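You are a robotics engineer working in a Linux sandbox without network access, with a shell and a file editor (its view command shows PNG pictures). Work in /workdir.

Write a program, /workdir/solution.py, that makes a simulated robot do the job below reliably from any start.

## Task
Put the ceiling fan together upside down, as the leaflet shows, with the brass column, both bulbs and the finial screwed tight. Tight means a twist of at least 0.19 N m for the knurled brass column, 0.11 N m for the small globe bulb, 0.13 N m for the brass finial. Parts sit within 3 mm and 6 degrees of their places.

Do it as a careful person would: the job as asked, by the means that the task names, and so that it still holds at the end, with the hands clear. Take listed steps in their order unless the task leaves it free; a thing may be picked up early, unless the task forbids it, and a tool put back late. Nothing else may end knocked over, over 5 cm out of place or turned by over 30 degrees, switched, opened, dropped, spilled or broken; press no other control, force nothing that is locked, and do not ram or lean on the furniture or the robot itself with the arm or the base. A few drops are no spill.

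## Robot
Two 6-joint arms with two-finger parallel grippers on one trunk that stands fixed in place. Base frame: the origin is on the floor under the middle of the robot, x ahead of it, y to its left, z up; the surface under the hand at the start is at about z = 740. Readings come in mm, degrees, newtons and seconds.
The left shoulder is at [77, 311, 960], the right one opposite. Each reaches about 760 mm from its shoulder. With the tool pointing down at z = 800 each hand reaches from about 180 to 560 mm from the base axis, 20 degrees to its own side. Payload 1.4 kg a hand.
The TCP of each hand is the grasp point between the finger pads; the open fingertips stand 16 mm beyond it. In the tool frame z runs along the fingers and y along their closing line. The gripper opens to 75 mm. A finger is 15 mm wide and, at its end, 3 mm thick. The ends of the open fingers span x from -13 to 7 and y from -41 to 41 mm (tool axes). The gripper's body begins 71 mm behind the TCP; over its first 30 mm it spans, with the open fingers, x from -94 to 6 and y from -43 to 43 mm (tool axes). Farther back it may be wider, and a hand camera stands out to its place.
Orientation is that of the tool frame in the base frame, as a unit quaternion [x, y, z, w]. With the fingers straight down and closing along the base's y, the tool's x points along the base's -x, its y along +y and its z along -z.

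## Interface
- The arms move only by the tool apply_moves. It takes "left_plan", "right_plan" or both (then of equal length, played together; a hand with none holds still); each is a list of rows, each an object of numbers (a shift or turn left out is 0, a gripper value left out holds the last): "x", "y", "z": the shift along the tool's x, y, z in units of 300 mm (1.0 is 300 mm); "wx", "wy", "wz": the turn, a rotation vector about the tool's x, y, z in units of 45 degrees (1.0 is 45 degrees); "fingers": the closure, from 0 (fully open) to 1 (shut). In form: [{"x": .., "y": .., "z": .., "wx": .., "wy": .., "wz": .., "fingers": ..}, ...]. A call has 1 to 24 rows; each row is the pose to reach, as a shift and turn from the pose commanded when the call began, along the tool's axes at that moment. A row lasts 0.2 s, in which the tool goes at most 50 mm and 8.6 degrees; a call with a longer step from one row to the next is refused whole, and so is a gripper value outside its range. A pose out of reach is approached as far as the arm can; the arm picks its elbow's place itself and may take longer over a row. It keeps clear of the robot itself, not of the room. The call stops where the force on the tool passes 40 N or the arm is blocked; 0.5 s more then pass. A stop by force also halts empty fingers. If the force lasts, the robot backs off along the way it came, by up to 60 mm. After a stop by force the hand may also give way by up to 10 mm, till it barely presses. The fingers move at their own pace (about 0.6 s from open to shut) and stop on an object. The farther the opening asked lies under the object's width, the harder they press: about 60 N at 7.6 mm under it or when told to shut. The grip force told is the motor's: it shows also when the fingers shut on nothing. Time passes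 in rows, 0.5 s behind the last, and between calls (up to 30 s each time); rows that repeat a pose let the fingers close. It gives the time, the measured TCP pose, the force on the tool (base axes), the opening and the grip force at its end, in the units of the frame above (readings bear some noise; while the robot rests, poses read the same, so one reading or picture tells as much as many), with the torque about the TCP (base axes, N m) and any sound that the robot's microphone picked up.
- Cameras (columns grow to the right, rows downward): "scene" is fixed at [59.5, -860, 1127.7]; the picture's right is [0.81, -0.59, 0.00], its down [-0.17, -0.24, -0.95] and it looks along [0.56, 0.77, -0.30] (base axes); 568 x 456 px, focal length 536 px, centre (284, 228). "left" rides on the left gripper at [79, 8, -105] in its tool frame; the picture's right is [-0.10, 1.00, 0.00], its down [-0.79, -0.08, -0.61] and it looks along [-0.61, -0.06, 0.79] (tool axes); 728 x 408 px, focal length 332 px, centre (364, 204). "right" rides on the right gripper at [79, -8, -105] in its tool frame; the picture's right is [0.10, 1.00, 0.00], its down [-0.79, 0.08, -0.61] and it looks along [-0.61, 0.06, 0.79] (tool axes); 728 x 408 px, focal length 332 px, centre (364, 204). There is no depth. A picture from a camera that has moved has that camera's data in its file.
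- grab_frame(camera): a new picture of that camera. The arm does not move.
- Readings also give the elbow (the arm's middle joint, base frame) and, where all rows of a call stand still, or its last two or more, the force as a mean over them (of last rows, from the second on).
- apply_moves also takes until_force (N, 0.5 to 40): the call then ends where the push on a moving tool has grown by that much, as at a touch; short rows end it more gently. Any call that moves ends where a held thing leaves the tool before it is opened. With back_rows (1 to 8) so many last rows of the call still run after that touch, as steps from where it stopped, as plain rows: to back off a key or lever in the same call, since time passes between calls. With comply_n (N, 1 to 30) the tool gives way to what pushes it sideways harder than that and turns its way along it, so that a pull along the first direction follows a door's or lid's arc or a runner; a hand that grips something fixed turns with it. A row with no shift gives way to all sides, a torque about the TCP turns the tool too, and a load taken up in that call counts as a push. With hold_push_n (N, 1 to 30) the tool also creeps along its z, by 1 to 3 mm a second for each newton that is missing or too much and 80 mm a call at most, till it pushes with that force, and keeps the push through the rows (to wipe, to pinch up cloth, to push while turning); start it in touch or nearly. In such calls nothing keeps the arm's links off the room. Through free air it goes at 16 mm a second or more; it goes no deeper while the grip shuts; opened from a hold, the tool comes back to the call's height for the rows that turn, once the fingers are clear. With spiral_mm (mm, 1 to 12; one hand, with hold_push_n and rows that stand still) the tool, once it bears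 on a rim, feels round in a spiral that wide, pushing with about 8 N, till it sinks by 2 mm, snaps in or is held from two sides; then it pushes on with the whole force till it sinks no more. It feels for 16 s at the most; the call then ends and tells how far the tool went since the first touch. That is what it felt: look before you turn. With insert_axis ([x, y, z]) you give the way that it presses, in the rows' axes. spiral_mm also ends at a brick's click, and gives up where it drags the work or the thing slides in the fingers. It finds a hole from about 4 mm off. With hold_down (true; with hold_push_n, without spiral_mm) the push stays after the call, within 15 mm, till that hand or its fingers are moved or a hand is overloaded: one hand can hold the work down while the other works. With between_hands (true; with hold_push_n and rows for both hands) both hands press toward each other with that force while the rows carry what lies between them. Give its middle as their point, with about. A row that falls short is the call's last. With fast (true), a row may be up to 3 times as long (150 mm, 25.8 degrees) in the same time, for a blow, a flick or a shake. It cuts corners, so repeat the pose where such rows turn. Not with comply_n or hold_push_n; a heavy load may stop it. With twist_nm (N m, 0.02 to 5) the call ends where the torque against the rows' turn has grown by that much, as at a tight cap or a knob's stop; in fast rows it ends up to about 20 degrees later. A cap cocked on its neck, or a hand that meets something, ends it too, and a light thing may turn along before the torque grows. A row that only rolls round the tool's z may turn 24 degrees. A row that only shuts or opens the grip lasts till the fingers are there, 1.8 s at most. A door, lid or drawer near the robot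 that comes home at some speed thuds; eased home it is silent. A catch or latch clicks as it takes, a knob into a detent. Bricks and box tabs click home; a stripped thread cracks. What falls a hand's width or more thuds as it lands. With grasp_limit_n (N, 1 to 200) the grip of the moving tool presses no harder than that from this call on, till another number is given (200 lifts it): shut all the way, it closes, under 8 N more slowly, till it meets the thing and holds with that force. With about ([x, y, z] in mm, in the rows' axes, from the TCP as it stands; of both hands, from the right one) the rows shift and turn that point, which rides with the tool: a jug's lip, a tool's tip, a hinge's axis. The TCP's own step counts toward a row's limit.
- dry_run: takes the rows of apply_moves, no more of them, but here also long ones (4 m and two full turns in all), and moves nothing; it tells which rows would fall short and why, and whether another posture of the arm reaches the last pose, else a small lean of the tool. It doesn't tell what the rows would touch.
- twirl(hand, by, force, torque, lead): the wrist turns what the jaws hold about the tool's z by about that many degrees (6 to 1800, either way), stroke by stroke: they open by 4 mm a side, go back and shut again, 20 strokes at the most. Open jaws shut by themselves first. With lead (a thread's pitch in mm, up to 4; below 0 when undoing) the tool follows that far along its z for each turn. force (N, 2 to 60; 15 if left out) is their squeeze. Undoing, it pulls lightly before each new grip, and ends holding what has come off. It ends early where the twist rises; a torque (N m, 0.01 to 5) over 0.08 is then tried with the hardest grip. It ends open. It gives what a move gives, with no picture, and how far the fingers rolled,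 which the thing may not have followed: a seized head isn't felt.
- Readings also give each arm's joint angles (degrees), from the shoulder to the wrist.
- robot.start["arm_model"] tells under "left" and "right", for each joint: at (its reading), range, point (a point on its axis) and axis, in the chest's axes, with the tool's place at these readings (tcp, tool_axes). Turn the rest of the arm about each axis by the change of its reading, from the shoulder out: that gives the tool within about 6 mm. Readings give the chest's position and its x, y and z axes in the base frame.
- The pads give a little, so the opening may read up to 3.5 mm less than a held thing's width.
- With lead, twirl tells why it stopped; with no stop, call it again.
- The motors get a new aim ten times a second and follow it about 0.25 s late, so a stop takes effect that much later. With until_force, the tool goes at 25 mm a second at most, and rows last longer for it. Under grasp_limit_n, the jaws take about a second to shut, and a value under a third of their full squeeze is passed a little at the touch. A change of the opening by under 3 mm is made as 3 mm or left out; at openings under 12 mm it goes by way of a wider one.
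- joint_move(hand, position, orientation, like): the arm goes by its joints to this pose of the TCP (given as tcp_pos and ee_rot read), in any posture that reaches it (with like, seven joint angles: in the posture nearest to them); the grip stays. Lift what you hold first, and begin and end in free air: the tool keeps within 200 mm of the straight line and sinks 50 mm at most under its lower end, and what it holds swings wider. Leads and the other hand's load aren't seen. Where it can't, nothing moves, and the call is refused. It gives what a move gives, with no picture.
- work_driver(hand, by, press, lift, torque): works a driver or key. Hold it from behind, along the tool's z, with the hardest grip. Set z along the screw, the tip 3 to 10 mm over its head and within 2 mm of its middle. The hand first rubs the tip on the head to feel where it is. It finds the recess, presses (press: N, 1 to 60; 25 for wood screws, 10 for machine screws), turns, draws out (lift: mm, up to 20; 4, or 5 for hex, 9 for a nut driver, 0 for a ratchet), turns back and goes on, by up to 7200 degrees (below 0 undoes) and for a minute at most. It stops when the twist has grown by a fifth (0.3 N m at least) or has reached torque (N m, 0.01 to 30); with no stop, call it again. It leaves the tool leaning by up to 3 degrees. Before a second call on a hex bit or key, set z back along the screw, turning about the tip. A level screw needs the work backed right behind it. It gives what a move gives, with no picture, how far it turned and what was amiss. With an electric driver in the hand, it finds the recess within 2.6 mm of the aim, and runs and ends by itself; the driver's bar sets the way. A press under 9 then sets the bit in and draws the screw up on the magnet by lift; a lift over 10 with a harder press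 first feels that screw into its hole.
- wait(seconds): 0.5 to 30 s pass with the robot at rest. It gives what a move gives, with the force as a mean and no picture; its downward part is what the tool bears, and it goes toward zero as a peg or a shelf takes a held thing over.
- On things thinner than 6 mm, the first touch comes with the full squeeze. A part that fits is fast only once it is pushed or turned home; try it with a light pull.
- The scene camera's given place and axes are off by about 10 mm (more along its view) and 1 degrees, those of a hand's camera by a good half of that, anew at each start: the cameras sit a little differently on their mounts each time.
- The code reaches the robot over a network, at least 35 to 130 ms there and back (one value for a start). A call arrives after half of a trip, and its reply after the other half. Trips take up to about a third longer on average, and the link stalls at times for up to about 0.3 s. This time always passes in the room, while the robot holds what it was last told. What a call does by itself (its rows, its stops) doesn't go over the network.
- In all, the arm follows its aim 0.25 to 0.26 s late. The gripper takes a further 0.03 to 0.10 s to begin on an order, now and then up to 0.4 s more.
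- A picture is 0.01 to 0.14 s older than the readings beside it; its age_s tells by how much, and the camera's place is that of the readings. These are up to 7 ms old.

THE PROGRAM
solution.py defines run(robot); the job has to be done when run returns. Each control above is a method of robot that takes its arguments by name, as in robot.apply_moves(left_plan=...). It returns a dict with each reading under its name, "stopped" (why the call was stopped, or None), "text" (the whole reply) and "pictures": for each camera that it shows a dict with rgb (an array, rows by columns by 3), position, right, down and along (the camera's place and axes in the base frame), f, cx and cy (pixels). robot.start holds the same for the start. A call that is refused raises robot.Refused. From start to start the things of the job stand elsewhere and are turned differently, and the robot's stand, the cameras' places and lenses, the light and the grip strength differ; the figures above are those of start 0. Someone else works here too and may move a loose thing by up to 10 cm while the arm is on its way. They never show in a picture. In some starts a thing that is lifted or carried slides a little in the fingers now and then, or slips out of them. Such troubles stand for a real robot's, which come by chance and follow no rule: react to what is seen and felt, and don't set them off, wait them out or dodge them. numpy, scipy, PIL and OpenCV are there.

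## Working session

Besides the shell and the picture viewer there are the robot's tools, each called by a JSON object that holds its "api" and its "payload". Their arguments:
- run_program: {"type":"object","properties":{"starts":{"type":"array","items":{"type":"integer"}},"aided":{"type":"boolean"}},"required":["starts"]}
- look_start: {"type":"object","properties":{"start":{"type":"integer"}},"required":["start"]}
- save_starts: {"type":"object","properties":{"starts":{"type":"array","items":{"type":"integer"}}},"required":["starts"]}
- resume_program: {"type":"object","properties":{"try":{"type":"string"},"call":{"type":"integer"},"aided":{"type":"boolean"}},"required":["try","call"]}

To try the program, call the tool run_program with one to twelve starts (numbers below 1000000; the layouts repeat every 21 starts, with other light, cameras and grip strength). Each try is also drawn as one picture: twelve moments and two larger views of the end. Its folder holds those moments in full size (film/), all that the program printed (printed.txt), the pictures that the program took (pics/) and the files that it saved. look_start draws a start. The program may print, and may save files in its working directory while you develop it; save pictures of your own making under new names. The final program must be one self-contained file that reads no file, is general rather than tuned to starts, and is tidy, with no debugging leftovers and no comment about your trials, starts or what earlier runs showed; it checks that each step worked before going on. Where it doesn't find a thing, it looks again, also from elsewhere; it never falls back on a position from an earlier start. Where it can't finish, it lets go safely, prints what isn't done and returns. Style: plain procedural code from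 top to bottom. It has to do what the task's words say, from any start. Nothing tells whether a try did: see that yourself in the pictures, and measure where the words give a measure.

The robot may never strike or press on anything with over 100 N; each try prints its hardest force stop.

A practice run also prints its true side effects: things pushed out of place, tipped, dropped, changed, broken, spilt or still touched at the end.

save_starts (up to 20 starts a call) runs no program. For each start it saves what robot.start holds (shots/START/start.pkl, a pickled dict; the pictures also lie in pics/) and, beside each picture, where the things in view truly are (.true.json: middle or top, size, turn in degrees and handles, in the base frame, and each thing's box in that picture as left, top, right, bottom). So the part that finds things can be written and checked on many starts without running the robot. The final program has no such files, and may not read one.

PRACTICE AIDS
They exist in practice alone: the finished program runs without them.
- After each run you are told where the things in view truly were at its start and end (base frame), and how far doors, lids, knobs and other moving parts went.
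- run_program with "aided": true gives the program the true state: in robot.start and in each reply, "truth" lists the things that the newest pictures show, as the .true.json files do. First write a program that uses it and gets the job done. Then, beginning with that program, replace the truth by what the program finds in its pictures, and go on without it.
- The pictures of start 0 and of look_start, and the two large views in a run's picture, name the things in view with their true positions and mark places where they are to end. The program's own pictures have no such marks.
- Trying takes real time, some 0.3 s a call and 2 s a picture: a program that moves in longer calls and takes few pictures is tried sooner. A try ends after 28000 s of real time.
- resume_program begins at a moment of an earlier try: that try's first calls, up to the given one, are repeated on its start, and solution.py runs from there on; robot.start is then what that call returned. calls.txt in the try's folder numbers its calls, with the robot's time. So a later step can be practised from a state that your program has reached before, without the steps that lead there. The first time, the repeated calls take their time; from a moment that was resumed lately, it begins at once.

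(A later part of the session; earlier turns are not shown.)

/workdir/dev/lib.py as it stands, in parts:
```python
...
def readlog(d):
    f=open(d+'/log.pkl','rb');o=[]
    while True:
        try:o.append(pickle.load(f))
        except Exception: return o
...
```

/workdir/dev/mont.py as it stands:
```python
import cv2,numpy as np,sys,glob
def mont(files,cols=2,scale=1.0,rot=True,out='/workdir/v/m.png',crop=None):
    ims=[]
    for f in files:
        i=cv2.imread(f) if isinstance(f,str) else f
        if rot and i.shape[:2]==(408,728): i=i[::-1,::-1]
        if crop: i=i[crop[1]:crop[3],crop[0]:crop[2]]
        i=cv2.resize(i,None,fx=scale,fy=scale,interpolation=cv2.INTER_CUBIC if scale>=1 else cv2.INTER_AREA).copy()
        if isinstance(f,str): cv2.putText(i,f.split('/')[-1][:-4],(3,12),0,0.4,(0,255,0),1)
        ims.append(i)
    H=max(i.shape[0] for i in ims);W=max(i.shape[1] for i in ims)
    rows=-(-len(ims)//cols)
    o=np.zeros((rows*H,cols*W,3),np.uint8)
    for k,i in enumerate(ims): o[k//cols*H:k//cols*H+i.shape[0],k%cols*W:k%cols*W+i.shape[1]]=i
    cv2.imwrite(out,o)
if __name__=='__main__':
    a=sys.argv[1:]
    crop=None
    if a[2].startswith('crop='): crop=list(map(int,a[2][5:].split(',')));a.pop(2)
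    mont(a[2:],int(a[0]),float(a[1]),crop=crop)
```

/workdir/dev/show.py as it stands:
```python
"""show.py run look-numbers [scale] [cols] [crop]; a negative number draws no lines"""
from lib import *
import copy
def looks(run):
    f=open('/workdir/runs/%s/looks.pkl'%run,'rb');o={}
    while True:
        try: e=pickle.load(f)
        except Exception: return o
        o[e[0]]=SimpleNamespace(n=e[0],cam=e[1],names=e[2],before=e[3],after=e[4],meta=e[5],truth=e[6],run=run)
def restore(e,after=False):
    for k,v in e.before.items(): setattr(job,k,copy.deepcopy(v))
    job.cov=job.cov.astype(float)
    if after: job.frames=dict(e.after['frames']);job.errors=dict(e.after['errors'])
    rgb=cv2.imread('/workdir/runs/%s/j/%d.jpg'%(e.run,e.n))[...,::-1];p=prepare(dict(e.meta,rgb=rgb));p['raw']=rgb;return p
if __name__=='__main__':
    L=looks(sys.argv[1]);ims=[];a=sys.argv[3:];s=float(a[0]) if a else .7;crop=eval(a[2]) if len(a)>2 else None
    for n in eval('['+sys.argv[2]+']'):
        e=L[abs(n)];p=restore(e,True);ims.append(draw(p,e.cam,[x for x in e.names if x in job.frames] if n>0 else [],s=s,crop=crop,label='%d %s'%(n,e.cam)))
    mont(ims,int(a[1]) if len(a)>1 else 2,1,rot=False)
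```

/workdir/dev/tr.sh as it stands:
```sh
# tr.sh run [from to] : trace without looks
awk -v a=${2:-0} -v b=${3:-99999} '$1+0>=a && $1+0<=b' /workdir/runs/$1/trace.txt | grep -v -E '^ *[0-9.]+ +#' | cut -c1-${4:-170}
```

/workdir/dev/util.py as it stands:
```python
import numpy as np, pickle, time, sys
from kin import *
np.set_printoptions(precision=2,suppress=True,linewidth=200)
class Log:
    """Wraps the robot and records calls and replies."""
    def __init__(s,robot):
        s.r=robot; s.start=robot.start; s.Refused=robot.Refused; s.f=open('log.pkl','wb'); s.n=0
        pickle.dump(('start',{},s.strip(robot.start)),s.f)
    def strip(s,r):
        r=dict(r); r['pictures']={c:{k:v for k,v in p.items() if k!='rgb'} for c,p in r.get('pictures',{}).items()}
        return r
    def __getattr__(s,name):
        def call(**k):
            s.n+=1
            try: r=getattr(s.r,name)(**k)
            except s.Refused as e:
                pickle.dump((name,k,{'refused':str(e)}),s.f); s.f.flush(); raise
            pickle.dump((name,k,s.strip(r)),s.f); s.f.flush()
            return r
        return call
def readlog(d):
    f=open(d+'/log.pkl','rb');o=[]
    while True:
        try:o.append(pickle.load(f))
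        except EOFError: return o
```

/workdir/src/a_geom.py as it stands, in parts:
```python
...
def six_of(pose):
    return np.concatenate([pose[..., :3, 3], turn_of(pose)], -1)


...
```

```bash
cd /workdir; bash dev/tr.sh 016_start48 0 2000 150 | grep -v "= settle" | head -170
```

```text
   1.9 > survey 
  31.9 = plan_move cover None -> 
  31.9 = plan_move bulb 1 right -> [313 -394 755 -9 74 12]
  31.9 > take right bulb 1 [-3 2 41 121 50 70]
  41.0  FAILED in take : the bulb 1 lies otherwise than it seemed
  41.0 > clear_hands 
  45.8 = plan_move bulb 1 right -> [312 -270 755 -4 74 6]
  45.8 > take right bulb 1 [-7 1 38 40 53 14]
  62.4  = close_on F[-0.2 0.1 -0.2] M[-0.04 0.03 0.01] o32.5 g22 [26.6 -24.6 -9.2 -39.5 -53.5 -13.7] motor[515 0 835] y-90 t0 bulb[446 -198 761] y172 
  64.8 > lay_down right bulb 1 [312 -270 755 -4 74 6]
  82.0 = plan_move bulb 2 right -> [363 -232 755 -30 70 39]
  82.0 > take right bulb 2 [-3 1 41 121 46 91]
  88.5  FAILED in take : the bulb 2 lies otherwise than it seemed
  88.5 > clear_hands 
  93.2 = plan_move bulb 2 right -> [352 -216 755 -10 73 14]
  93.2 > take right bulb 2 [-4 0 38 2 106 -3]
 104.7  = close_on F[-0.2 -0.1 -0.1] M[0 0.01 0] o30.7 g23 [35 0.6 15 -2.4 -105.3 3.1] motor[515 0 835] y-90 t0 bulb[446 -198 761] y172 t74 bulb[334 -
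 106.9 > lay_down right bulb 2 [352 -216 755 -10 73 14]
 121.5 = plan_move washer right -> [348 -385 750 0 0 -106]
 121.5 > take right washer [-1 -3 19 -96 137 12]
 135.5  = close_on F[-0.4 -0.3 0] M[-0.03 0 0.01] o32.8 g26 [1.7 0 20.4 95.7 -137.1 -12.1] motor[515 0 835] y-90 t0 washer[324 -42 753] y32 t0
 137.7 > lay_down right washer [348 -385 750 0 0 -106]
 153.8 = plan_move finial right -> [398 -122 762 49 80 -49]
 153.8 > take right finial [-9 0 12 -127 -2 -126]
 166.9  = close_on F[-0.3 -0.3 0.1] M[0 -0.01 0.02] o23.2 g35 [-11.7 0 10.1 127.4 2.6 125] motor[515 0 835] y-90 t0 finial[328 -188 761] y-110 t90
 169.1 > lay_down right finial [398 -122 762 49 80 -49]
 186.2 CHECKPOINT fit_paddle 2 call 115 cpu 33 real 589
 186.2 > shove [478 0 749 0 0 -39]
 186.2  = miss_of_motor [-32.7 2.2] -38.9 motor[515 0 835] y-90 t0
 202.0  = close_on F[-1 -1.3 0.5] M[0.36 -0.07 0.04] o11.9 g58 [80.7 0.8 93 -0.1 -136.1 0.5] motor[515 0 835] y-90 t0
 202.0  = miss_of_motor [-32.8 2.5] -38.9 motor[515 0 835] y-90 t0
 208.9  = miss_of_motor [8 6.6] 2.6 motor[475 -5 835] y-132 t0
 213.4  = miss_of_motor [5.5 6.6] 1.0 motor[477 -5 836] y-130 t0
 217.6  = miss_of_motor [-1.3 -0.8] -0.6 motor[484 2 835] y-128 t0
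 221.8  = miss_of_motor [-1.5 -0.6] -0.7 motor[484 2 835] y-128 t0
 221.8 > put_in paddle 2
 221.8  = best_fitting_grasp 0.44 right [353 -326 790 0 -165 1]
 221.8  > take right paddle 2 [24 0 14 0 -168 0]
 234.3   = close_on F[-0.3 -0.4 0.2] M[0 0 -0.04] o17.4 g58 [21.8 -0.1 20.5 0.5 168.4 -0.3] motor[484 2 835] y-128 t0 paddle[457 450 764] y0 t3 paddle
 247.1  > enter right paddle 2
 249.2   = look_twice [7.3 -1.4 31.7 -0.4 -2.4 0.4] F[1.7 0.2 0] M[0.07 0.03 0.02] o17.4 g57
 252.8   = look_twice [-0.5 1.5 25.8 0.4 -0.4 0] F[-1.8 -1.1 -0.5] M[0.09 0.04 -0.04] o17.4 g58
 260.6   = line_up [1.5 1.2 25.3 0.2 -0.9 0] F[0.4 -0.3 -0.4] M[0.11 0.07 -0.02] o17.4 g58
 262.8   = sink [-2.3 -0.1 11.3 -0.4 0.8 0] F[-0.6 -0.5 -1.4] M[0.06 -0.02 -0.01] o17.4 g58
 262.8   = look_twice [-2 0.1 11.8 -0.2 0.8 0] F[-0.6 -0.5 -1.4] M[0.06 -0.02 -0.01] o17.4 g58
 265.5  = look_twice [0.9 -1 -1.8 0.2 -0.1 -0.2] F[0.5 -0.2 -0.9] M[0.09 0.03 0.02] o17.4 g58
 265.5  = lower [0.9 -1 -1.8 0.2 -0.1 -0.2] F[0.5 -0.2 -0.9] M[0.09 0.03 0.02] o17.4 g58
 269.8  = let_go [-0.5 2.1 0.8 1.7 0.2 0.3] F[-0.5 0.4 -1.3] M[0.02 0.01 -0.03] o29.3 g0 motor[484 2 835] y-128 t0 paddle[457 450 764] y0 t3 paddle[45
 269.8 = plan_move cover None -> 
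 269.8 CHECKPOINT fit_paddle 1 call 172 cpu 40 real 996
 269.8 > shove [478 0 749 0 0 51]
 269.8  = miss_of_motor [-0.6 -0.9] 89.4 motor[484 2 835] y-128 t0
 285.8  = close_on F[-0.3 0 -0.2] M[-0.02 -0.04 0.15] o11.9 g58 [82.4 -0.3 92.6 -0.2 -136.3 -0.1] motor[484 2 835] y-128 t0
 285.8  = miss_of_motor [-0.5 -0.8] 83.5 motor[484 2 835] y-128 t0
 297.7  = miss_of_motor [2.1 1.1] 1.7 motor[482 -1 835] y-46 t0
 301.6  = miss_of_motor [1.1 1.8] 7.7 motor[482 -1 835] y-46 t0
 318.7  = close_on F[0.1 0.5 -0.1] M[-0.04 0.13 0.01] o11.9 g58 [81.7 0.5 92.9 0 -136 0.3] motor[482 -1 835] y-46 t0
 318.7  = miss_of_motor [1.2 2.7] 7.6 motor[482 -1 835] y-46 t0
 323.1  = miss_of_motor [2.6 0.1] 1.6 motor[482 0 835] y-41 t0
 326.9  = miss_of_motor [1.2 1.3] 1.9 motor[482 0 835] y-41 t0
 326.9 > put_in paddle 1
 326.9  = best_fitting_grasp 0.42 right [353 -451 790 0 -164 2]
 326.9  > take right paddle 1 [24 0 14 0 -168 0]
 341.6   = close_on F[-1.1 0.7 0.1] M[0.02 0.02 0.04] o17.4 g58 [21.2 0.1 20.7 -0.2 168.6 -0.5] motor[482 0 835] y-41 t0 paddle[457 450 764] y0 t3 pad
 354.1  > enter right paddle 1
 356.4   = look_twice [8.3 -0.4 33 -0.7 -2.8 0.5] F[2.8 1.1 -0.7] M[0.05 0.04 0] o17.4 g58
 359.6   = look_twice [0.5 0.9 26.1 0.3 -0.6 0] F[0.6 -0.2 -0.9] M[0.12 0.03 0.02] o17.4 g58
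 372.1   = line_up [2.5 0.4 26.6 0.3 -1 -0.1] F[0.8 1.1 -1.9] M[0.11 0.02 -0.03] o17.4 g59
 374.3   = sink [-1.2 -1 12.4 -0.2 0.7 -0.2] F[0.1 0.4 -1] M[0.1 0 0.02] o17.4 g58
 374.3   = look_twice [-1.7 0.3 13 0.2 0.8 0] F[0.1 0.4 -1] M[0.1 0 0.02] o17.4 g58
 377.0  = look_twice [1.1 -1.7 -6.4 -0.2 -0.1 -0.1] F[0 -1.1 -0.5] M[0.1 -0.01 0.01] o17.4 g58
 377.0  = lower [1.1 -1.7 -6.4 -0.2 -0.1 -0.1] F[0 -1.1 -0.5] M[0.1 -0.01 0.01] o17.4 g58
 381.1  = let_go [-0.3 2.7 2.3 2.5 0.5 0.3] F[1.2 0.1 0.4] M[-0.01 0.02 -0.03] o29.3 g0 motor[482 0 835] y-41 t0 paddle[457 450 764] y0 t3 paddle[457 
 381.1 = plan_move cover right -> [477 -414 750 0 0 -15]
 381.1 > take right cover [-6 -1 28 -12 137 4]
 404.9  = close_on F[-0.9 -1.4 -0.1] M[-0.02 0 0.02] o53.9 g58 [19.9 -0.2 27.3 10.6 -136.7 -4.8] motor[482 0 835] y-41 t0 cover[447 181 766] y-175 t0
 407.3 > lay_down right cover [477 -414 750 0 0 -15]
 427.1 CHECKPOINT fit_paddle 3 call 266 cpu 55 real 1645
 427.1 > shove [478 0 749 0 0 35]
 427.1  = miss_of_motor [1.8 1.3] -14.2 motor[482 0 835] y-41 t0
 445.9  = close_on F[-1.1 -0.3 -0.1] M[0.22 -0.09 0.22] o11.9 g58 [79.7 -0.1 93.8 -101.6 -101.8 40.6] motor[482 0 835] y-41 t0
 445.9  = miss_of_motor [1.4 1.1] -14.2 motor[482 0 835] y-41 t0
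 450.6  = miss_of_motor [-1.9 -1.1] -2.2 motor[485 2 835] y-53 t0
 454.5  = miss_of_motor [-1.5 -1.3] -2.2 motor[485 2 835] y-53 t0
 454.5 > put_in paddle 3
 454.5  = best_fitting_grasp 0.45 left [354 324 790 0 -164 1]
 454.5  > take left paddle 3 [24 0 14 0 -168 0]
 461.7   FAILED in take : the paddle 3 lies otherwise than it seemed
 461.7 > clear_hands 
 464.7 > shove [478 0 749 0 0 35]
 464.7  = miss_of_motor [-0.8 -1.7] -2.2 motor[485 2 835] y-53 t0
 464.7 > put_in paddle 3
 464.7  = best_fitting_grasp 0.36 left [355 324 775 0 -172 5]
 464.7  > take left paddle 3 [24 0 14 0 -168 0]
 476.5   = close_on F[0.6 -0.1 0.2] M[0 0.02 0.02] o17.4 g58 [19 0.1 19.6 -0.5 167.3 0.4] motor[485 2 835] y-53 t0 paddle[457 450 764] y0 t3 paddle[45
 489.1  > enter left paddle 3
 491.4   = look_twice [8.1 -1.7 28.9 -0.3 -2 0.8] F[1.1 0.1 -1.8] M[-0.11 0.01 -0.01] o17.4 g58
 497.1   = look_twice [0 -0.4 24.9 -0.1 -0.7 0.1] F[-0.3 -0.6 -1] M[-0.08 -0.02 -0.03] o17.4 g58
 502.5   = line_up [2 -0.9 25.3 -0.4 -1.1 0.1] F[0 -0.3 -2.4] M[-0.08 0.05 0.02] o17.4 g58
 504.7   = sink [-1 0 13.5 0.1 0.3 0.1] F[-1.1 -1 -0.4] M[-0.07 -0.03 -0.02] o17.4 g58
 504.7   = look_twice [-0.9 -0.6 14.1 -0.3 0.1 0.1] F[-1.1 -1 -0.4] M[-0.07 -0.03 -0.02] o17.4 g58
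 509.2  = look_twice [0 -2.4 8 -3.2 0.1 0.2] F[-0.8 0.6 1.6] M[-0.15 0.04 -0.04] o17.4 g58
 512.0  = look_twice [0.1 -2.2 8 -1.5 0.1 0.1] F[1.2 1.7 3.3] M[-0.2 0.05 -0.04] o17.4 g58
 514.5  = look_twice [-0.1 -2.1 7.7 -1.5 0.1 0.1] F[-1.1 1.5 5.3] M[-0.22 0.02 -0.03] o17.4 g58
 516.8  = look_twice [-1.6 -9.8 19.7 -23.9 2.9 -0.1] F[0.3 0.1 5.7] M[-0.31 0.01 0.01] o17.4 g58
 516.8  FAILED in lower : the paddle 3 won't go down
 516.8 > clear_hands 
 519.8  > lay_down left paddle 3 [333 324 764 -1 0 0]
 547.2 > shove [478 0 749 0 0 35]
 547.2  = miss_of_motor [-0.8 -1.9] -2.3 motor[485 2 835] y-53 t0
 547.2 > put_in paddle 3
 547.2  = best_fitting_grasp 0.36 left [370 327 803 -2 -161 16]
 547.2  > take left paddle 3 [24 0 14 0 -172 0]
 559.6   = close_on F[-0.8 -0.4 -0.1] M[-0.01 0.08 0.01] o17.4 g58 [20.7 -0.2 18.3 0.6 172.4 0.6] motor[485 2 835] y-53 t0 paddle[457 450 764] y0 t3 p
 572.8  > enter left paddle 3
 575.8   = look_twice [6.6 -3.8 29.4 -1.2 -3 -0.1] F[0.9 -0.8 0.1] M[-0.11 0.03 0.03] o17.4 g58
 578.8   = look_twice [0.7 -3 26.1 -0.7 -1.5 -0.6] F[-1.3 0.1 -1.3] M[-0.09 -0.02 0] o17.4 g58
 581.8   = line_up [2 -0.3 24.9 0.2 -1.9 -0.6] F[-0.5 0.2 -0.7] M[-0.08 -0.01 -0.04] o17.4 g58
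 584.0   = sink [-0.5 -0.6 17.3 0.3 -0.9 -0.6] F[0 0.8 -0.4] M[-0.09 0.03 0] o17.4 g58
 588.9   = rub [-0.2 -1.1 14.4 0.3 -0.8 -0.6] F[0.7 -1.2 -1.7] M[-0.12 0.01 0.02] o17.4 g58
 588.9   = look_twice [-0.3 -1 14.6 0.2 -0.7 -0.7] F[0.7 -1.2 -1.7] M[-0.12 0.01 0.02] o17.4 g58
 591.7  = look_twice [-0.3 -4.5 1.9 -5.5 -0.3 -0.1] F[-0.5 0.3 -0.3] M[-0.12 0.04 -0.01] o17.4 g58
 595.0  = look_twice [-0.6 -4.7 2.4 -3 0.8 -0.1] F[3.7 -0.3 3.1] M[-0.27 0.07 0] o17.4 g58
 597.8  = look_twice [-0.9 -1.7 -0.4 0.7 0.5 -0.1] F[-2.4 0 1.2] M[-0.23 -0.01 0.01] o17.1 g58
 597.8  = lower [-0.9 -1.7 -0.4 0.7 0.5 -0.1] F[-2.4 0 1.2] M[-0.23 -0.01 0.01] o17.1 g58
 602.3  = let_go [1.2 -1.7 2.6 -8 -2.4 0.3] F[2.4 -0.1 0.1] M[0.01 0.02 0.01] o29.3 g0 motor[485 2 835] y-53 t0 paddle[457 450 764] y0 t3 paddle[508 1
 602.3 CHECKPOINT fit_paddle 4 call 389 cpu 74 real 2661
 602.3 > shove [478 0 749 0 0 75]
 602.3  = miss_of_motor [-0.7 -1.9] 37.7 motor[485 2 835] y-53 t0
 618.9  = close_on F[0.5 0.3 -0.2] M[-0.05 0.06 -0.01] o11.9 g58 [81.6 0.4 92.7 0 -136.1 0.3] motor[485 2 835] y-53 t0
 618.9  = miss_of_motor [-0.4 -2.2] 37.7 motor[485 2 835] y-53 t0
 625.7  = miss_of_motor [0.8 3.6] 3.4 motor[485 -4 835] y-18 t0
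 629.6  = miss_of_motor [-0.5 4.9] 3.5 motor[485 -4 835] y-18 t0
 629.6 > put_in paddle 4
 629.6  = best_fitting_grasp 0.38 left [354 450 788 0 -165 1]
 629.6  > take left paddle 4 [24 0 14 0 -168 0]
 638.1   FAILED in take : the paddle 4 lies otherwise than it seemed
 638.1 > clear_hands 
 641.3 > shove [478 0 749 0 0 75]
 641.3  = miss_of_motor [-0.5 4.3] 3.6 motor[485 -4 835] y-18 t0
 641.3 > put_in paddle 4
 641.3  = best_fitting_grasp 0.29 left [357 451 783 0 -165 -2]
 641.3  > take left paddle 4 [24 0 14 0 -168 0]
 656.3   = close_on F[1.1 -0.5 1.7] M[0.03 0.06 0.02] o17.4 g58 [20.6 0 22.9 -0.4 167.6 0.8] motor[485 -4 835] y-18 t0 paddle[457 450 763] y0 t4 paddl
 674.6  > enter left paddle 4
 677.4   = look_twice [1.9 -6.6 32.2 -1.6 -2 -0.1] F[-0.3 1.1 -1.4] M[0.04 -0.06 0.01] o17.4 g58
 680.8   = look_twice [2.7 -1.5 26.2 -0.7 -1.6 0.5] F[-0.4 0.5 -0.9] M[0.03 -0.09 0] o17.4 g58
 688.9   = line_up [1.6 -1.7 26.3 -0.7 -1.4 0.5] F[-0.4 -0.8 -0.7] M[0 -0.12 0] o17.4 g58
 691.1   = sink [0.3 0.3 15 0.5 -0.9 0.5] F[0.5 0.4 -0.1] M[0.01 -0.09 -0.01] o17.4 g58
 692.8   = sink [0.8 0.6 14.8 0.6 -1 0.4] F[0.8 -0.8 -1] M[0.04 -0.07 0.03] o17.4 g58
 692.8   = look_twice [-5 -1.6 11.3 -1.5 7.1 0] F[0.8 -0.8 -1] M[0.04 -0.07 0.03] o17.4 g58
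 697.8   = look_twice [4.2 -7.3 34.8 -2.9 -1.6 0.3] F[0.9 -1.1 -1] M[0.04 -0.04 0] o17.4 g58
 701.3   = look_twice [1.5 -2.9 26.8 -1.3 -0.7 -0.1] F[0.1 -0.6 -1.1] M[0.01 -0.05 0.01] o17.4 g58
 709.5   = line_up [1.3 -1.7 27.6 -0.8 -0.8 -0.1] F[0.2 -0.3 -1.3] M[0.01 -0.07 0.01] o17.4 g58
 711.7   = sink [-0.9 0.8 16.1 0.4 0 -0.2] F[-0.3 -0.2 0.7] M[-0.01 -0.12 0.01] o17.4 g58
 713.5   = sink [-0.9 0.7 16.1 0.4 -0.1 -0.2] F[-1 0.8 -0.6] M[0.04 -0.11 0.01] o17.4 g59
 713.5 TIME UP
 713.5 END ['paddle 2', 'paddle 1', 'paddle 3'] cpu 86 real 3351
```

```bash
cd /workdir; awk '$1+0>=30 && $1+0<=70' runs/016_start44/trace.txt | cut -c1-200; cd dev; python show.py 016_start44 "11,12,13,14" 0.8 2; python - <<'E'
from lib import *
L=readlog('/workdir/runs/016_start44')
for n,k,r in L:
    if 'right_tcp_pos' in r and 48<r['t']<69: print(n,round(r['t'],1),r['right_tcp_pos'],r['right_opening'],r['right_contact_force'],r.get('stopped'),len(k.get('right_plan',[])))
E
```

```text
  31.5  #7 R motor 99/0.69[-2.5 -3.4 0.4]; board 176/0.79; shade 76/0.82[1.2 1 -0.6]; P2 73/0.78[0.4 0.3 -1.2]; finial 21/0.54[2.1 0 0]; B2 35/0.38
  34.8 #8 R motor 254/0.63[-1.6 -2.5 1.3]; board 309/0.60; shade 29/0.80; pan 108/0.74; cover 97/0.78; column 72/0.76; P2 161/0.67; P3 39/0.62; washer 49/0.80; B1 30/0.41
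  34.8 = plan_move column right -> [471 -503 750 0 0 -26]
  34.8 > take right column [-7 -3 38 -24 136 9]
  43.2  #9 R motor 254/0.61[1.2 0.8 -0.3]; board 131/0.52[0.3 -0.1 -0.7]; pan 78/0.66[-0.3 1.8 -0.3]; cover 76/0.67; column 113/0.68[0.6 1.3 -1.1]; P1 123/0.70[0.1 0.5 -0.8]; P3 241/0.57; P4 122/0.69;
  45.5  #10 R motor 145/0.70[1.5 0.1 0.5]; board 85/0.53; column 111/0.66[0.7 0.7 -2.2]
  47.7  #11 R motor 116/0.69; board 115/0.54; column 93/0.74
  49.0  = close_on F[-0.2 -0.1 0.1] M[0 -0.01 -0.02] o23.0 g60 [20.9 0 33.9 23.1 -136 -8.9] motor[565 -50 835] y-90 t0 column[395 -5 799] y-90 t0
  51.2 #12 R column 66/0.79; motor 394/0.62; board 106/0.57
  51.2 > lay_down right column [471 -503 750 0 0 -26]
  56.9  #13 R column 66/0.77; board 117/0.69[-0.5 -4.4 -1.8]
  64.5  SOUND heard: thud, thud
  65.5  #14 R board 85/0.55[-0.4 -2.2 -0.4]; column 102/0.13
  68.3  #15 R board 125/0.69[-0.6 -1.6 0]; shade 73/0.78; column 112/0.11
  68.3  = forget column
apply_moves 49.0 [391.0, -11.2, 787.4] 23.0 [-0.1, -0.3, 0.0] None 1
apply_moves 51.2 [390.4, -11.9, 826.2] 23.0 [-0.2, 0.6, -1.3] None 8
apply_moves 56.9 [475.2, -497.8, 821.4] 23.0 [-0.9, 0.7, -0.8] None 21
apply_moves 59.5 [494.4, -506.7, 817.9] 23.0 [-1.2, -0.5, 5.2] None 8
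apply_moves 61.9 [494.1, -507.4, 817.3] 23.0 [-3.6, 0.9, 11.1] None 9
apply_moves 62.9 [479.3, -498.4, 791.7] 28.1 [0.3, 1.1, 1.2] None 1
wait 64.5 [479.1, -498.3, 791.5] 28.1 [-0.3, -0.3, -0.6] None 0
apply_moves 65.5 [477.6, -497.6, 790.5] 46.0 [-0.5, 0.2, 1.3] None 1
apply_moves 68.3 [460.4, -494.8, 834.5] 46.0 [0.5, -0.3, -0.7] None 9
```

View /workdir/v/m.png

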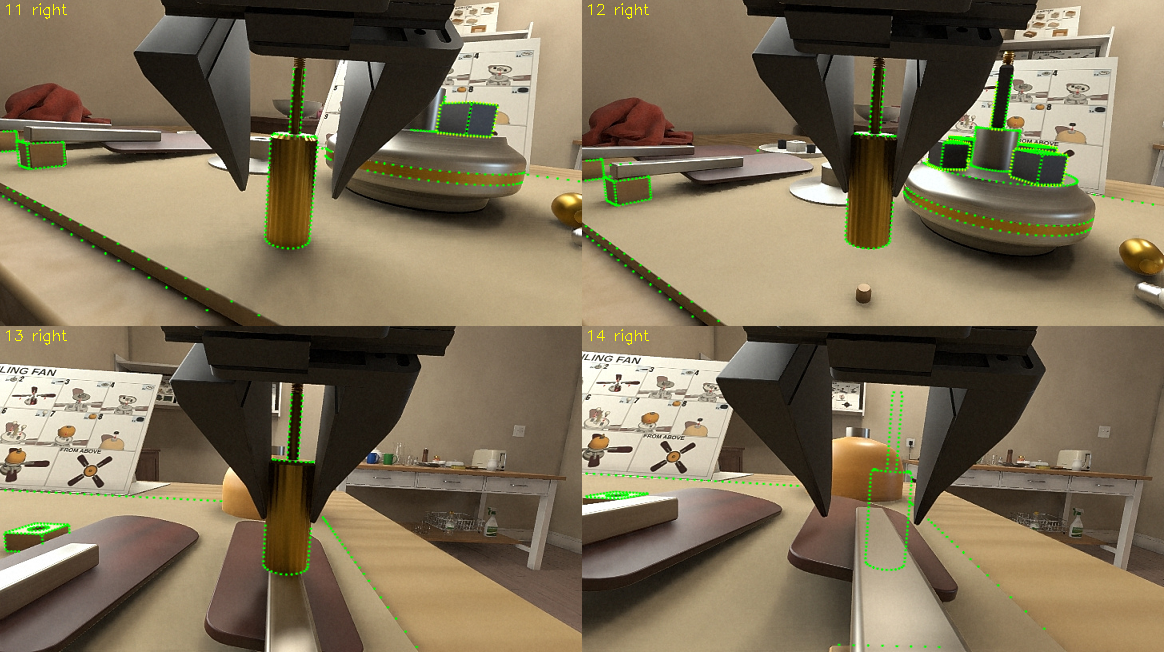

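```bash
cd /workdir; awk '$1+0<=32' runs/016_start44/trace.txt | cut -c1-330; cd dev; python - <<'E'
from show import *
L=looks('016_start44')
for n in range(1,10):
    e=L[n]; print(n,e.cam,{k:six_of(v[1]).round().astype(int).tolist() for k,v in e.after['frames'].items() if k.startswith('paddle')})
E
python show.py 016_start44 "1,2,3,4" 0.8 2
```

```text
   1.9 > survey 
   4.3  #1 L motor 196/0.59[-17.4 63.7 38.1]; board 289/0.42[-25.8 -9.9 -5.8]; pan 184/0.76[9.4 3.2 -2.9]; cover 105/0.75[1.4 0.9 0.9]; column 61/0.67[0.6 1.8 0.8]; P1 223/0.63[2.6 -2.4 -2.6]; P2 112/0.56[-0.8 -0.5 -1.6]; P3 176/0.65[0 -0.8 1.3]; P4 224/0.63[1.5 -0.9 1.1]; washer 38/0.77[-0.9 2.9 0.8]; B1 21/0.42[-1.6 -0.9 -0.5]
  13.8  #2 L motor 431/0.61[5 -4.2 -0.5]; board 93/0.57; pan 249/0.74[-1.3 0 0.1]; cover 59/0.85[-0.6 0.4 0.3]; P3 22/0.88
  17.3  #3 L board 55/0.70[1 -4.1 -1.6]; pan 194/0.72[-0.2 0.7 0.4]; cover 117/0.85[0.2 -0.2 1.1]; P1 17/0.34; P3 71/0.85[-0.5 0.4 -0.9]; P4 76/0.68[-0.3 0 -0.8]
  20.8  #4 L motor 335/0.60[1.7 -3.1 1.4]; board 285/0.56; pan 150/0.66; cover 92/0.77; column 71/0.72; P1 143/0.60[-5.2 2.9 -6]; P3 164/0.66; P4 165/0.54; B1 8/0.18
  24.2  #5 R motor 387/0.62[17 6.5 21.6]; board 294/0.59[-0.9 0 0.2]; cover 29/0.91; column 66/0.83[0.6 0.5 0]; P1 62/0.78[0 0.6 -1.1]; P2 167/0.77[0.4 1.2 0.4]; P3 153/0.65; P4 126/0.80; washer 36/0.76[0.9 1.5 -0.7]; B1 31/0.61[-0.8 0.1 0.2]; B2 19/0.47[-2.6 0.5 0.6]
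  28.0  #6 R motor 406/0.64[1 -1.7 -1.5]; board 100/0.44; shade 113/0.83[-0.1 3.4 -3.1]; pan 173/0.71[-0.4 -0.5 1]; cover 123/0.74; P2 11/0.85; P3 37/0.72; B2 27/0.44
  31.5  #7 R motor 99/0.69[-2.5 -3.4 0.4]; board 176/0.79; shade 76/0.82[1.2 1 -0.6]; P2 73/0.78[0.4 0.3 -1.2]; finial 21/0.54[2.1 0 0]; B2 35/0.38
1 left {'paddle 1': [-197, 456, 16, 1, 2, 0], 'paddle 2': [-201, -325, 24, 1, 3, 0], 'paddle 3': [-200, 325, 24, 0, 3, 0], 'paddle 4': [-200, 451, 23, 0, 2, 0]}
2 left {'paddle 1': [-196, 457, 15, 1, 2, -1], 'paddle 2': [-201, -326, 24, 1, 3, 0], 'paddle 3': [-201, 325, 24, 0, 3, 0], 'paddle 4': [-200, 451, 23, 0, 2, 0]}
3 left {'paddle 1': [-196, 457, 15, 1, 2, -1], 'paddle 2': [-202, -326, 24, 1, 2, 0], 'paddle 3': [-201, 325, 24, -1, 3, 0], 'paddle 4': [-201, 451, 23, -1, 2, 0]}
4 left {'paddle 1': [-200, 451, 22, 0, 2, 0], 'paddle 2': [-201, -326, 24, 1, 2, 0], 'paddle 3': [-201, 325, 24, -1, 3, 0], 'paddle 4': [-200, 451, 23, 0, 3, 0]}
5 right {'paddle 1': [-200, 452, 23, 0, 2, 0], 'paddle 2': [-201, -325, 25, 0, 3, 0], 'paddle 3': [-201, 325, 24, -1, 3, 0], 'paddle 4': [-201, 451, 23, 0, 2, 0]}
6 right {'paddle 1': [-200, 451, 23, 0, 3, 0], 'paddle 2': [-201, -325, 25, 0, 3, 0], 'paddle 3': [-201, 325, 25, -1, 3, 0], 'paddle 4': [-200, 451, 24, 0, 3, 0]}
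7 right {'paddle 1': [-200, 452, 23, 0, 3, 0], 'paddle 2': [-202, -325, 26, 0, 3, 0], 'paddle 3': [-201, 325, 25, -1, 3, 0], 'paddle 4': [-200, 451, 24, 0, 3, 0]}
8 right {'paddle 1': [-200, 452, 23, 0, 3, 0], 'paddle 2': [-202, -325, 26, 0, 3, 0], 'paddle 3': [-201, 325, 25, -1, 3, 0], 'paddle 4': [-200, 451, 24, 0, 3, 0]}
9 right {'paddle 1': [-200, 451, 24, 1, 3, 0], 'paddle 2': [-202, -324, 26, 0, 3, 0], 'paddle 3': [-201, 325, 25, -1, 3, 0], 'paddle 4': [-200, 451, 24, 0, 3, 0]}
```

View /workdir/v/m.png

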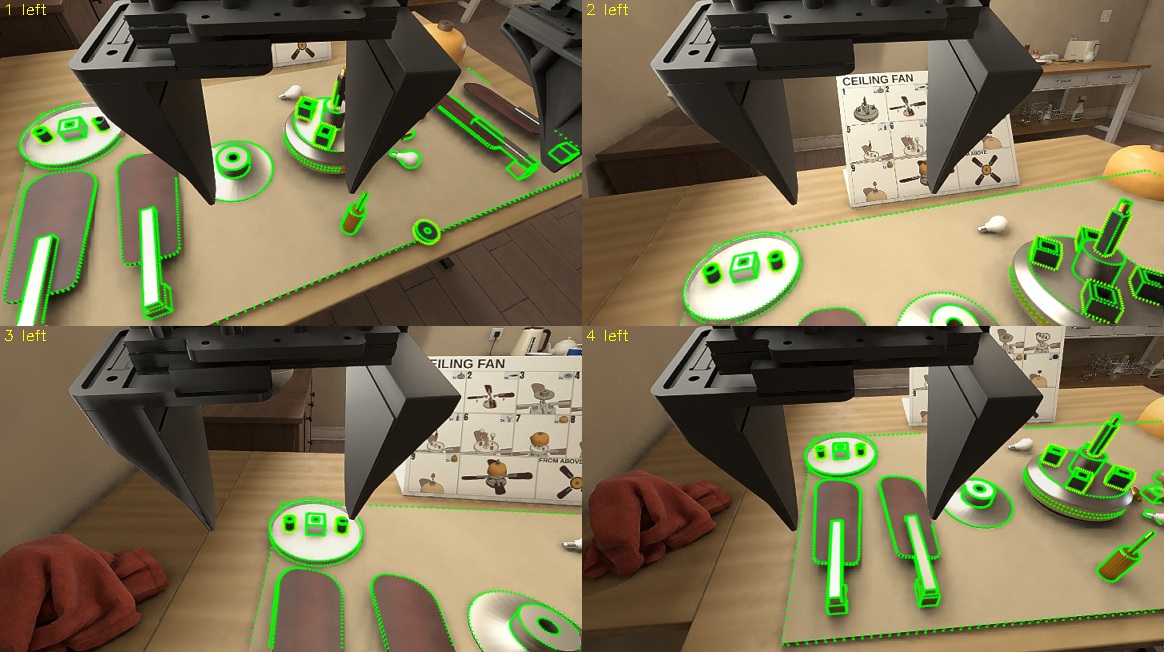

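```bash
cd /workdir; bash dev/tr.sh 016_start53 0 2000 125 | grep -v -E "= settle|CHECKPOINT|best_fitting" | head -150
```

```text
   1.8 > survey 
  32.1 = plan_move column right -> [391 -438 749 0 0 -23]
  32.1 > take right column [-7 -1 38 -12 137 5]
  46.5  = close_on F[-0.1 0.2 -0.1] M[-0.02 0.03 -0.01] o23.1 g60 [20.1 0 33.9 10.7 -137.6 -4.1] motor[565 -50 835] y-90 t0 c
  48.7 > lay_down right column [391 -438 749 0 0 -23]
  65.3 = plan_move bulb 1 right -> [378 -120 755 43 65 -57]
  65.3 > take right bulb 1 [-5 0 43 -169 12 -33]
  73.1  FAILED in take : the bulb 1 lies otherwise than it seemed
  73.1 > clear_hands 
  77.8 = plan_move bulb 1 right -> [392 -351 755 -56 58 74]
  77.8 > take right bulb 1 [-6 2 45 158 9 31]
  90.2  = close_on F[-0.5 -0.2 0.1] M[0 0.04 -0.03] o30.4 g22 [-11.9 -13.2 43.6 -157.7 -9.5 -31] motor[565 -50 835] y-90 t0 b
  92.4 > lay_down right bulb 1 [392 -351 755 -56 58 74]
 110.5 = plan_move bulb 1 right -> [373 -346 755 -37 67 49]
 110.5 > take right bulb 1 [-4 0 38 5 106 12]
 128.1  = close_on F[-0.7 0 0] M[0.02 0 0.02] o29.7 g23 [33.8 -7.6 13.9 -5.3 -105.2 -12.4] motor[565 -50 835] y-90 t0 bulb[45
 130.3 > lay_down right bulb 1 [373 -346 755 -37 67 49]
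 143.8 = plan_move bulb 2 right -> [363 -132 755 23 71 -31]
 143.8 > take right bulb 2 [-4 -1 38 -22 102 -10]
 155.5  = close_on F[-0.2 0.1 0] M[0.02 0.02 0.05] o29.0 g23 [33 11.9 13.4 21.6 -102 9.3] motor[565 -50 835] y-90 t0 bulb[452
 157.7 > lay_down right bulb 2 [363 -132 755 23 71 -31]
 173.2 = plan_move washer right -> [393 -213 750 0 0 -120]
 173.2 > take right washer [0 0 20 -163 76 -1]
 192.3  = close_on F[-0.6 -0.5 0.1] M[0.01 -0.03 -0.01] o32.9 g29 [-1.1 0 18.1 -162.9 76.1 -0.1] motor[565 -50 835] y-90 t0 w
 194.5 > lay_down right washer [393 -213 750 0 0 -120]
 210.7 > shove [478 0 749 0 0 51]
 210.7  = miss_of_motor [-77.5 49.9] -39.1 motor[565 -50 835] y-90 t0
 221.7  = close_on F[-1.5 -0.7 -0.1] M[0.06 -0.18 -0.09] o11.9 g60 [84.2 0.3 93.3 -101.4 -101.5 41.2] motor[565 -50 835] y-90
 221.7  = miss_of_motor [-77.6 49.6] -39.2 motor[565 -50 835] y-90 t0
 229.8  = miss_of_motor [1.3 18.9] 3.1 motor[486 -20 836] y-132 t0
 233.7  = miss_of_motor [-1.7 3.9] 0.2 motor[490 -5 835] y-129 t0
 238.1  = miss_of_motor [-2 4.2] 0.0 motor[490 -5 835] y-129 t0
 238.1 > put_in paddle 2
 238.1  > take right paddle 2 [24 0 14 0 -168 0]
 252.1   FAILED in close_on : the fingers did not get the paddle 2
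 252.1 > clear_hands 
 258.5 > shove [478 0 749 0 0 51]
 258.5  = miss_of_motor [-2 4.4] 0.1 motor[490 -5 835] y-129 t0
 258.5 > put_in paddle 2
 258.5  > take right paddle 2 [24 0 14 0 -168 0]
 268.7   = close_on F[-1.1 0.3 0.2] M[-0.04 0.02 -0.03] o17.5 g60 [20.8 0.1 19.9 -0.2 168.5 -0.5] motor[490 -5 835] y-129 t0 
 283.2  > enter right paddle 2
 285.5   = look_twice [7.6 -0.2 31.2 -0.8 -2.2 0.1] F[-0.5 -0.3 -1] M[0.08 -0.01 -0.02] o17.5 g60
 288.7   = look_twice [2 0.3 26.4 0.6 -1.2 -0.1] F[0 0.2 -2] M[0.09 -0.02 0.01] o17.5 g60
 288.7   = line_up [2 0.3 26.4 0.6 -1.2 -0.1] F[0 0.2 -2] M[0.09 -0.02 0.01] o17.5 g60
 291.5   = sink [-1.7 -1.6 10.6 0 0.6 -0.1] F[2.1 0.2 -0.7] M[0.09 0 0] o17.5 g59
 291.5   = look_twice [-2.1 -1.2 10.9 0.1 0.8 0] F[2.1 0.2 -0.7] M[0.09 0 0] o17.5 g59
 294.0  = look_twice [1.5 1.2 -2.3 0.3 -0.1 0] F[0.4 0.3 -1.2] M[0.08 0.02 -0.04] o17.5 g60
 294.0  = lower [1.5 1.2 -2.3 0.3 -0.1 0] F[0.4 0.3 -1.2] M[0.08 0.02 -0.04] o17.5 g60
 298.3  = let_go [-0.7 2.9 2 2.6 -0.3 0.5] F[2.7 0 0.9] M[0.01 0.02 0] o29.4 g0 motor[490 -5 835] y-129 t0 paddle[507 400 764
 298.3 > shove [478 -12 749 0 0 141]
 298.3  = miss_of_motor [-1.7 -7.5] 90.3 motor[490 -5 835] y-129 t0
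 314.4  = close_on F[-0.3 0.1 0.1] M[-0.06 -0.03 0.08] o11.9 g60 [80.9 -0.2 93.6 -101.8 -101.5 40.7] motor[490 -5 835] y-129 
 314.4  = miss_of_motor [-1.1 -6.4] 79.0 motor[490 -5 835] y-129 t0
 325.9  = miss_of_motor [2 3.5] 2.2 motor[486 -16 835] y-53 t0
 329.7  = miss_of_motor [1.6 4.1] 13.5 motor[486 -16 835] y-53 t0
 349.0  = close_on F[-0.2 0 0.1] M[-0.08 -0.15 0.02] o11.9 g60 [79.3 -0.1 92.7 -101.7 -101.8 40.6] motor[486 -16 835] y-53 t0
 349.0  = miss_of_motor [2.4 3.6] 13.5 motor[486 -16 835] y-53 t0
 353.6  = miss_of_motor [-1 1.6] 1.7 motor[489 -15 835] y-41 t0
 357.4  = miss_of_motor [-1.4 3] 1.8 motor[489 -15 835] y-41 t0
 357.4 > put_in paddle 1
 357.4  > take right paddle 1 [24 0 14 0 -172 0]
 371.5   = close_on F[0.5 0.4 1.1] M[0.1 -0.01 0.08] o17.5 g60 [20.5 -0.1 17.3 0.4 172.5 0.1] motor[489 -15 835] y-41 t0 padd
 387.3  > enter right paddle 1
 389.4   = look_twice [7.1 4.7 36.7 2.3 -2.7 0.4] F[-2.1 -0.3 -1.4] M[0.1 -0.05 0.01] o17.5 g60
 395.1   = look_twice [3.7 -0.6 27.3 0.4 -1.5 -0.7] F[-0.2 -0.1 -1.6] M[0.08 0.03 0.01] o17.5 g60
 400.5   = line_up [2 1.1 29 1.2 -0.9 -0.7] F[-1 -0.7 -1.5] M[0.08 -0.01 0] o17.5 g60
 402.6   = sink [-0.8 0.5 16.9 0.7 0.4 -0.8] F[-2.1 -0.9 -1] M[0.11 -0.01 -0.03] o17.5 g60
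 404.4   = sink [-0.7 0.5 16.8 0.7 0.4 -0.8] F[-2.1 -0.1 -1.7] M[0.1 -0.01 0.02] o17.5 g60
 409.2   = rub [-0.3 -0.2 10.2 0.3 0.6 -0.8] F[-1.1 -0.7 -1.1] M[0.11 0.01 0.01] o17.5 g61
 409.2   = look_twice [-0.4 1 11 0.7 0.7 -0.8] F[-1.1 -0.7 -1.1] M[0.11 0.01 0.01] o17.5 g61
 411.6  = look_twice [-0.5 1.6 -0.5 0.6 0.4 0.1] F[1.1 1.2 1.6] M[0.12 -0.04 0.03] o17.5 g60
 411.6  = lower [-0.5 1.6 -0.5 0.6 0.4 0.1] F[1.1 1.2 1.6] M[0.12 -0.04 0.03] o17.5 g60
 415.8  = let_go [0 2.3 0.8 1.8 -0.9 0.3] F[1.7 1 -0.9] M[-0.01 0.04 0.01] o29.4 g0 motor[489 -15 835] y-41 t0 paddle[507 400
 415.8 > shove [478 0 749 0 0 125]
 415.8  = miss_of_motor [-1.3 14.6] -14.2 motor[489 -15 835] y-41 t0
 431.4  = close_on F[-0.4 -0.3 0.1] M[0.12 -0.03 0.23] o11.9 g60 [81 -0.2 93.7 -167 0.1 67.1] motor[489 -15 835] y-41 t0
 431.4  = miss_of_motor [-1.2 14.5] -14.3 motor[489 -15 835] y-41 t0
 436.2  = miss_of_motor [1.1 2.3] -0.8 motor[486 -4 835] y-54 t0
 440.0  = miss_of_motor [1.8 3.2] -0.8 motor[486 -4 835] y-54 t0
 440.0 > put_in paddle 3
 440.0  > take left paddle 3 [24 0 14 0 -168 0]
 447.4   FAILED in take : the paddle 3 lies otherwise than it seemed
 447.4 > clear_hands 
 450.6 > shove [478 0 749 0 0 125]
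 450.6  = miss_of_motor [2.1 3.2] -0.8 motor[486 -4 835] y-54 t0
 450.6 > put_in paddle 3
 450.6  > take left paddle 3 [24 0 14 0 -168 0]
 461.2   = close_on F[-0.9 -0.1 -0.2] M[0.01 0.02 0.07] o17.5 g60 [21.4 0 20 0 168.2 -0.1] motor[486 -4 835] y-54 t0 paddle[5
 474.1  > enter left paddle 3
 476.3   = look_twice [8.2 -3.4 29.6 -0.6 -2.2 0.6] F[-1.4 0.5 -2.4] M[-0.06 0.01 -0.01] o17.5 g60
 481.8   = look_twice [1.7 -1.2 25.8 -0.3 -0.6 0] F[0.9 0.2 -0.8] M[-0.06 0.01 0.01] o17.1 g60
 481.8   = line_up [1.7 -1.2 25.8 -0.3 -0.6 0] F[0.9 0.2 -0.8] M[-0.06 0.01 0.01] o17.1 g60
 484.5   = sink [-2 -0.2 12.5 0.3 0.9 -0.1] F[-1.1 -0.3 -0.7] M[-0.06 0.02 0.02] o17.1 g60
 484.5   = look_twice [-1.9 -0.5 12.9 0.2 1.1 0] F[-1.1 -0.3 -0.7] M[-0.06 0.02 0.02] o17.1 g60
 489.1  = look_twice [-0.9 -2 7 -2.9 1.1 0.2] F[-1.8 0.5 1.8] M[-0.18 0.04 -0.08] o17.1 g60
 492.0  = look_twice [-0.5 -1 6.3 -2.3 1.1 0.5] F[-0.3 1.1 4.5] M[-0.29 0.06 -0.04] o17.1 g60
 496.3  = look_twice [-2.2 -6.6 19.5 -14.3 0.3 -0.9] F[-0.7 1.6 4] M[-0.24 0.07 0.03] o17.5 g60
 501.3  = look_twice [-1.4 -3.6 18.4 -21 6.1 0.3] F[2.6 -0.3 9.2] M[-0.08 0.06 -0.02] o17.1 g60
 501.3  FAILED in lower : the paddle 3 won't go down
 501.3 > clear_hands 
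 504.2  > lay_down left paddle 3 [376 274 765 -1 0 0]
 531.6 > shove [478 0 749 0 0 125]
 531.6  = miss_of_motor [1.9 3.3] -0.8 motor[486 -4 835] y-54 t0
 531.6 > put_in paddle 3
 531.6  > take left paddle 3 [24 0 14 0 -168 0]
 542.0   = close_on F[-1.1 -0.4 -0.4] M[-0.01 0.03 -0.08] o17.1 g60 [20.5 0.1 19.4 -0.1 168.3 -1] motor[486 -4 835] y-54 t0 p
 555.1  > enter left paddle 3
 557.5   = look_twice [8.7 -1.7 30.5 1.5 -2.6 0.4] F[0.3 0.2 -1.3] M[-0.1 0.05 0.01] o17.1 g60
 560.7   = look_twice [0.7 -1.5 27.2 0.2 -0.8 -0.1] F[-0.5 0.1 -0.9] M[-0.07 0.02 -0.03] o17.1 g60
 563.6   = line_up [1.9 -0.7 27.1 0.5 -1 -0.1] F[0.1 0.6 -1] M[-0.07 0 -0.01] o17.1 g60
 565.8   = sink [-2.5 0.6 9.6 1.2 0.9 0] F[-1.4 -0.3 -0.7] M[-0.1 -0.01 0.02] o17.1 g61
 565.8   = look_twice [-2.8 0.5 9.8 1 1.2 -0.1] F[-1.4 -0.3 -0.7] M[-0.1 -0.01 0.02] o17.1 g61
 568.6  = look_twice [-1.4 -0.8 7.9 -2.1 1.1 0.1] F[-0.7 1.7 4] M[-0.24 0.1 -0.06] o17.1 g60
 573.0  = look_twice [-1.2 -5.2 19.4 -12 -0.7 -0.8] F[1.7 2.2 2.6] M[-0.23 0.1 -0.05] o17.1 g60
 579.5  = look_twice [1.7 -1.4 8 -19.2 2.3 1.5] F[0.5 0.7 5.3] M[-0.12 0.04 -0.03] o17.1 g60
 584.5  = look_twice [0.5 -4.8 18.1 -21.9 3.4 1.3] F[-1.6 1.8 6.7] M[-0.19 0 0.02] o17.1 g60
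 584.5  FAILED in lower : the paddle 3 won't go down
 584.5 > clear_hands 
 587.6  > lay_down left paddle 3 [377 275 764 1 0 0]
 621.0 > shove [478 0 749 0 0 125]
 621.0  = miss_of_motor [1.8 3.4] -0.8 motor[486 -4 835] y-54 t0
 621.0 > put_in paddle 3
 621.0  > take left paddle 3 [24 0 14 0 -168 0]
 637.9   = close_on F[0.1 -0.1 -0.1] M[-0.01 0.06 0] o16.8 g60 [16.2 0.2 6.7 -0.8 166 0] motor[486 -4 835] y-54 t0 paddle[507
 650.6  > enter left paddle 3
 652.9   = look_twice [5.1 2.5 23.1 -1.8 -1.2 1.2] F[-0.3 -0.2 -1.6] M[-0.08 0.03 0.01] o16.4 g60
 664.1   = look_twice [-4 1.6 19 -1.3 0.6 0.4] F[2.1 -0.5 -0.6] M[-0.06 0.03 -0.02] o16.4 g60
 681.4 TIME UP
 681.4 END ['paddle 2', 'paddle 1'] cpu 81 real 3312
```

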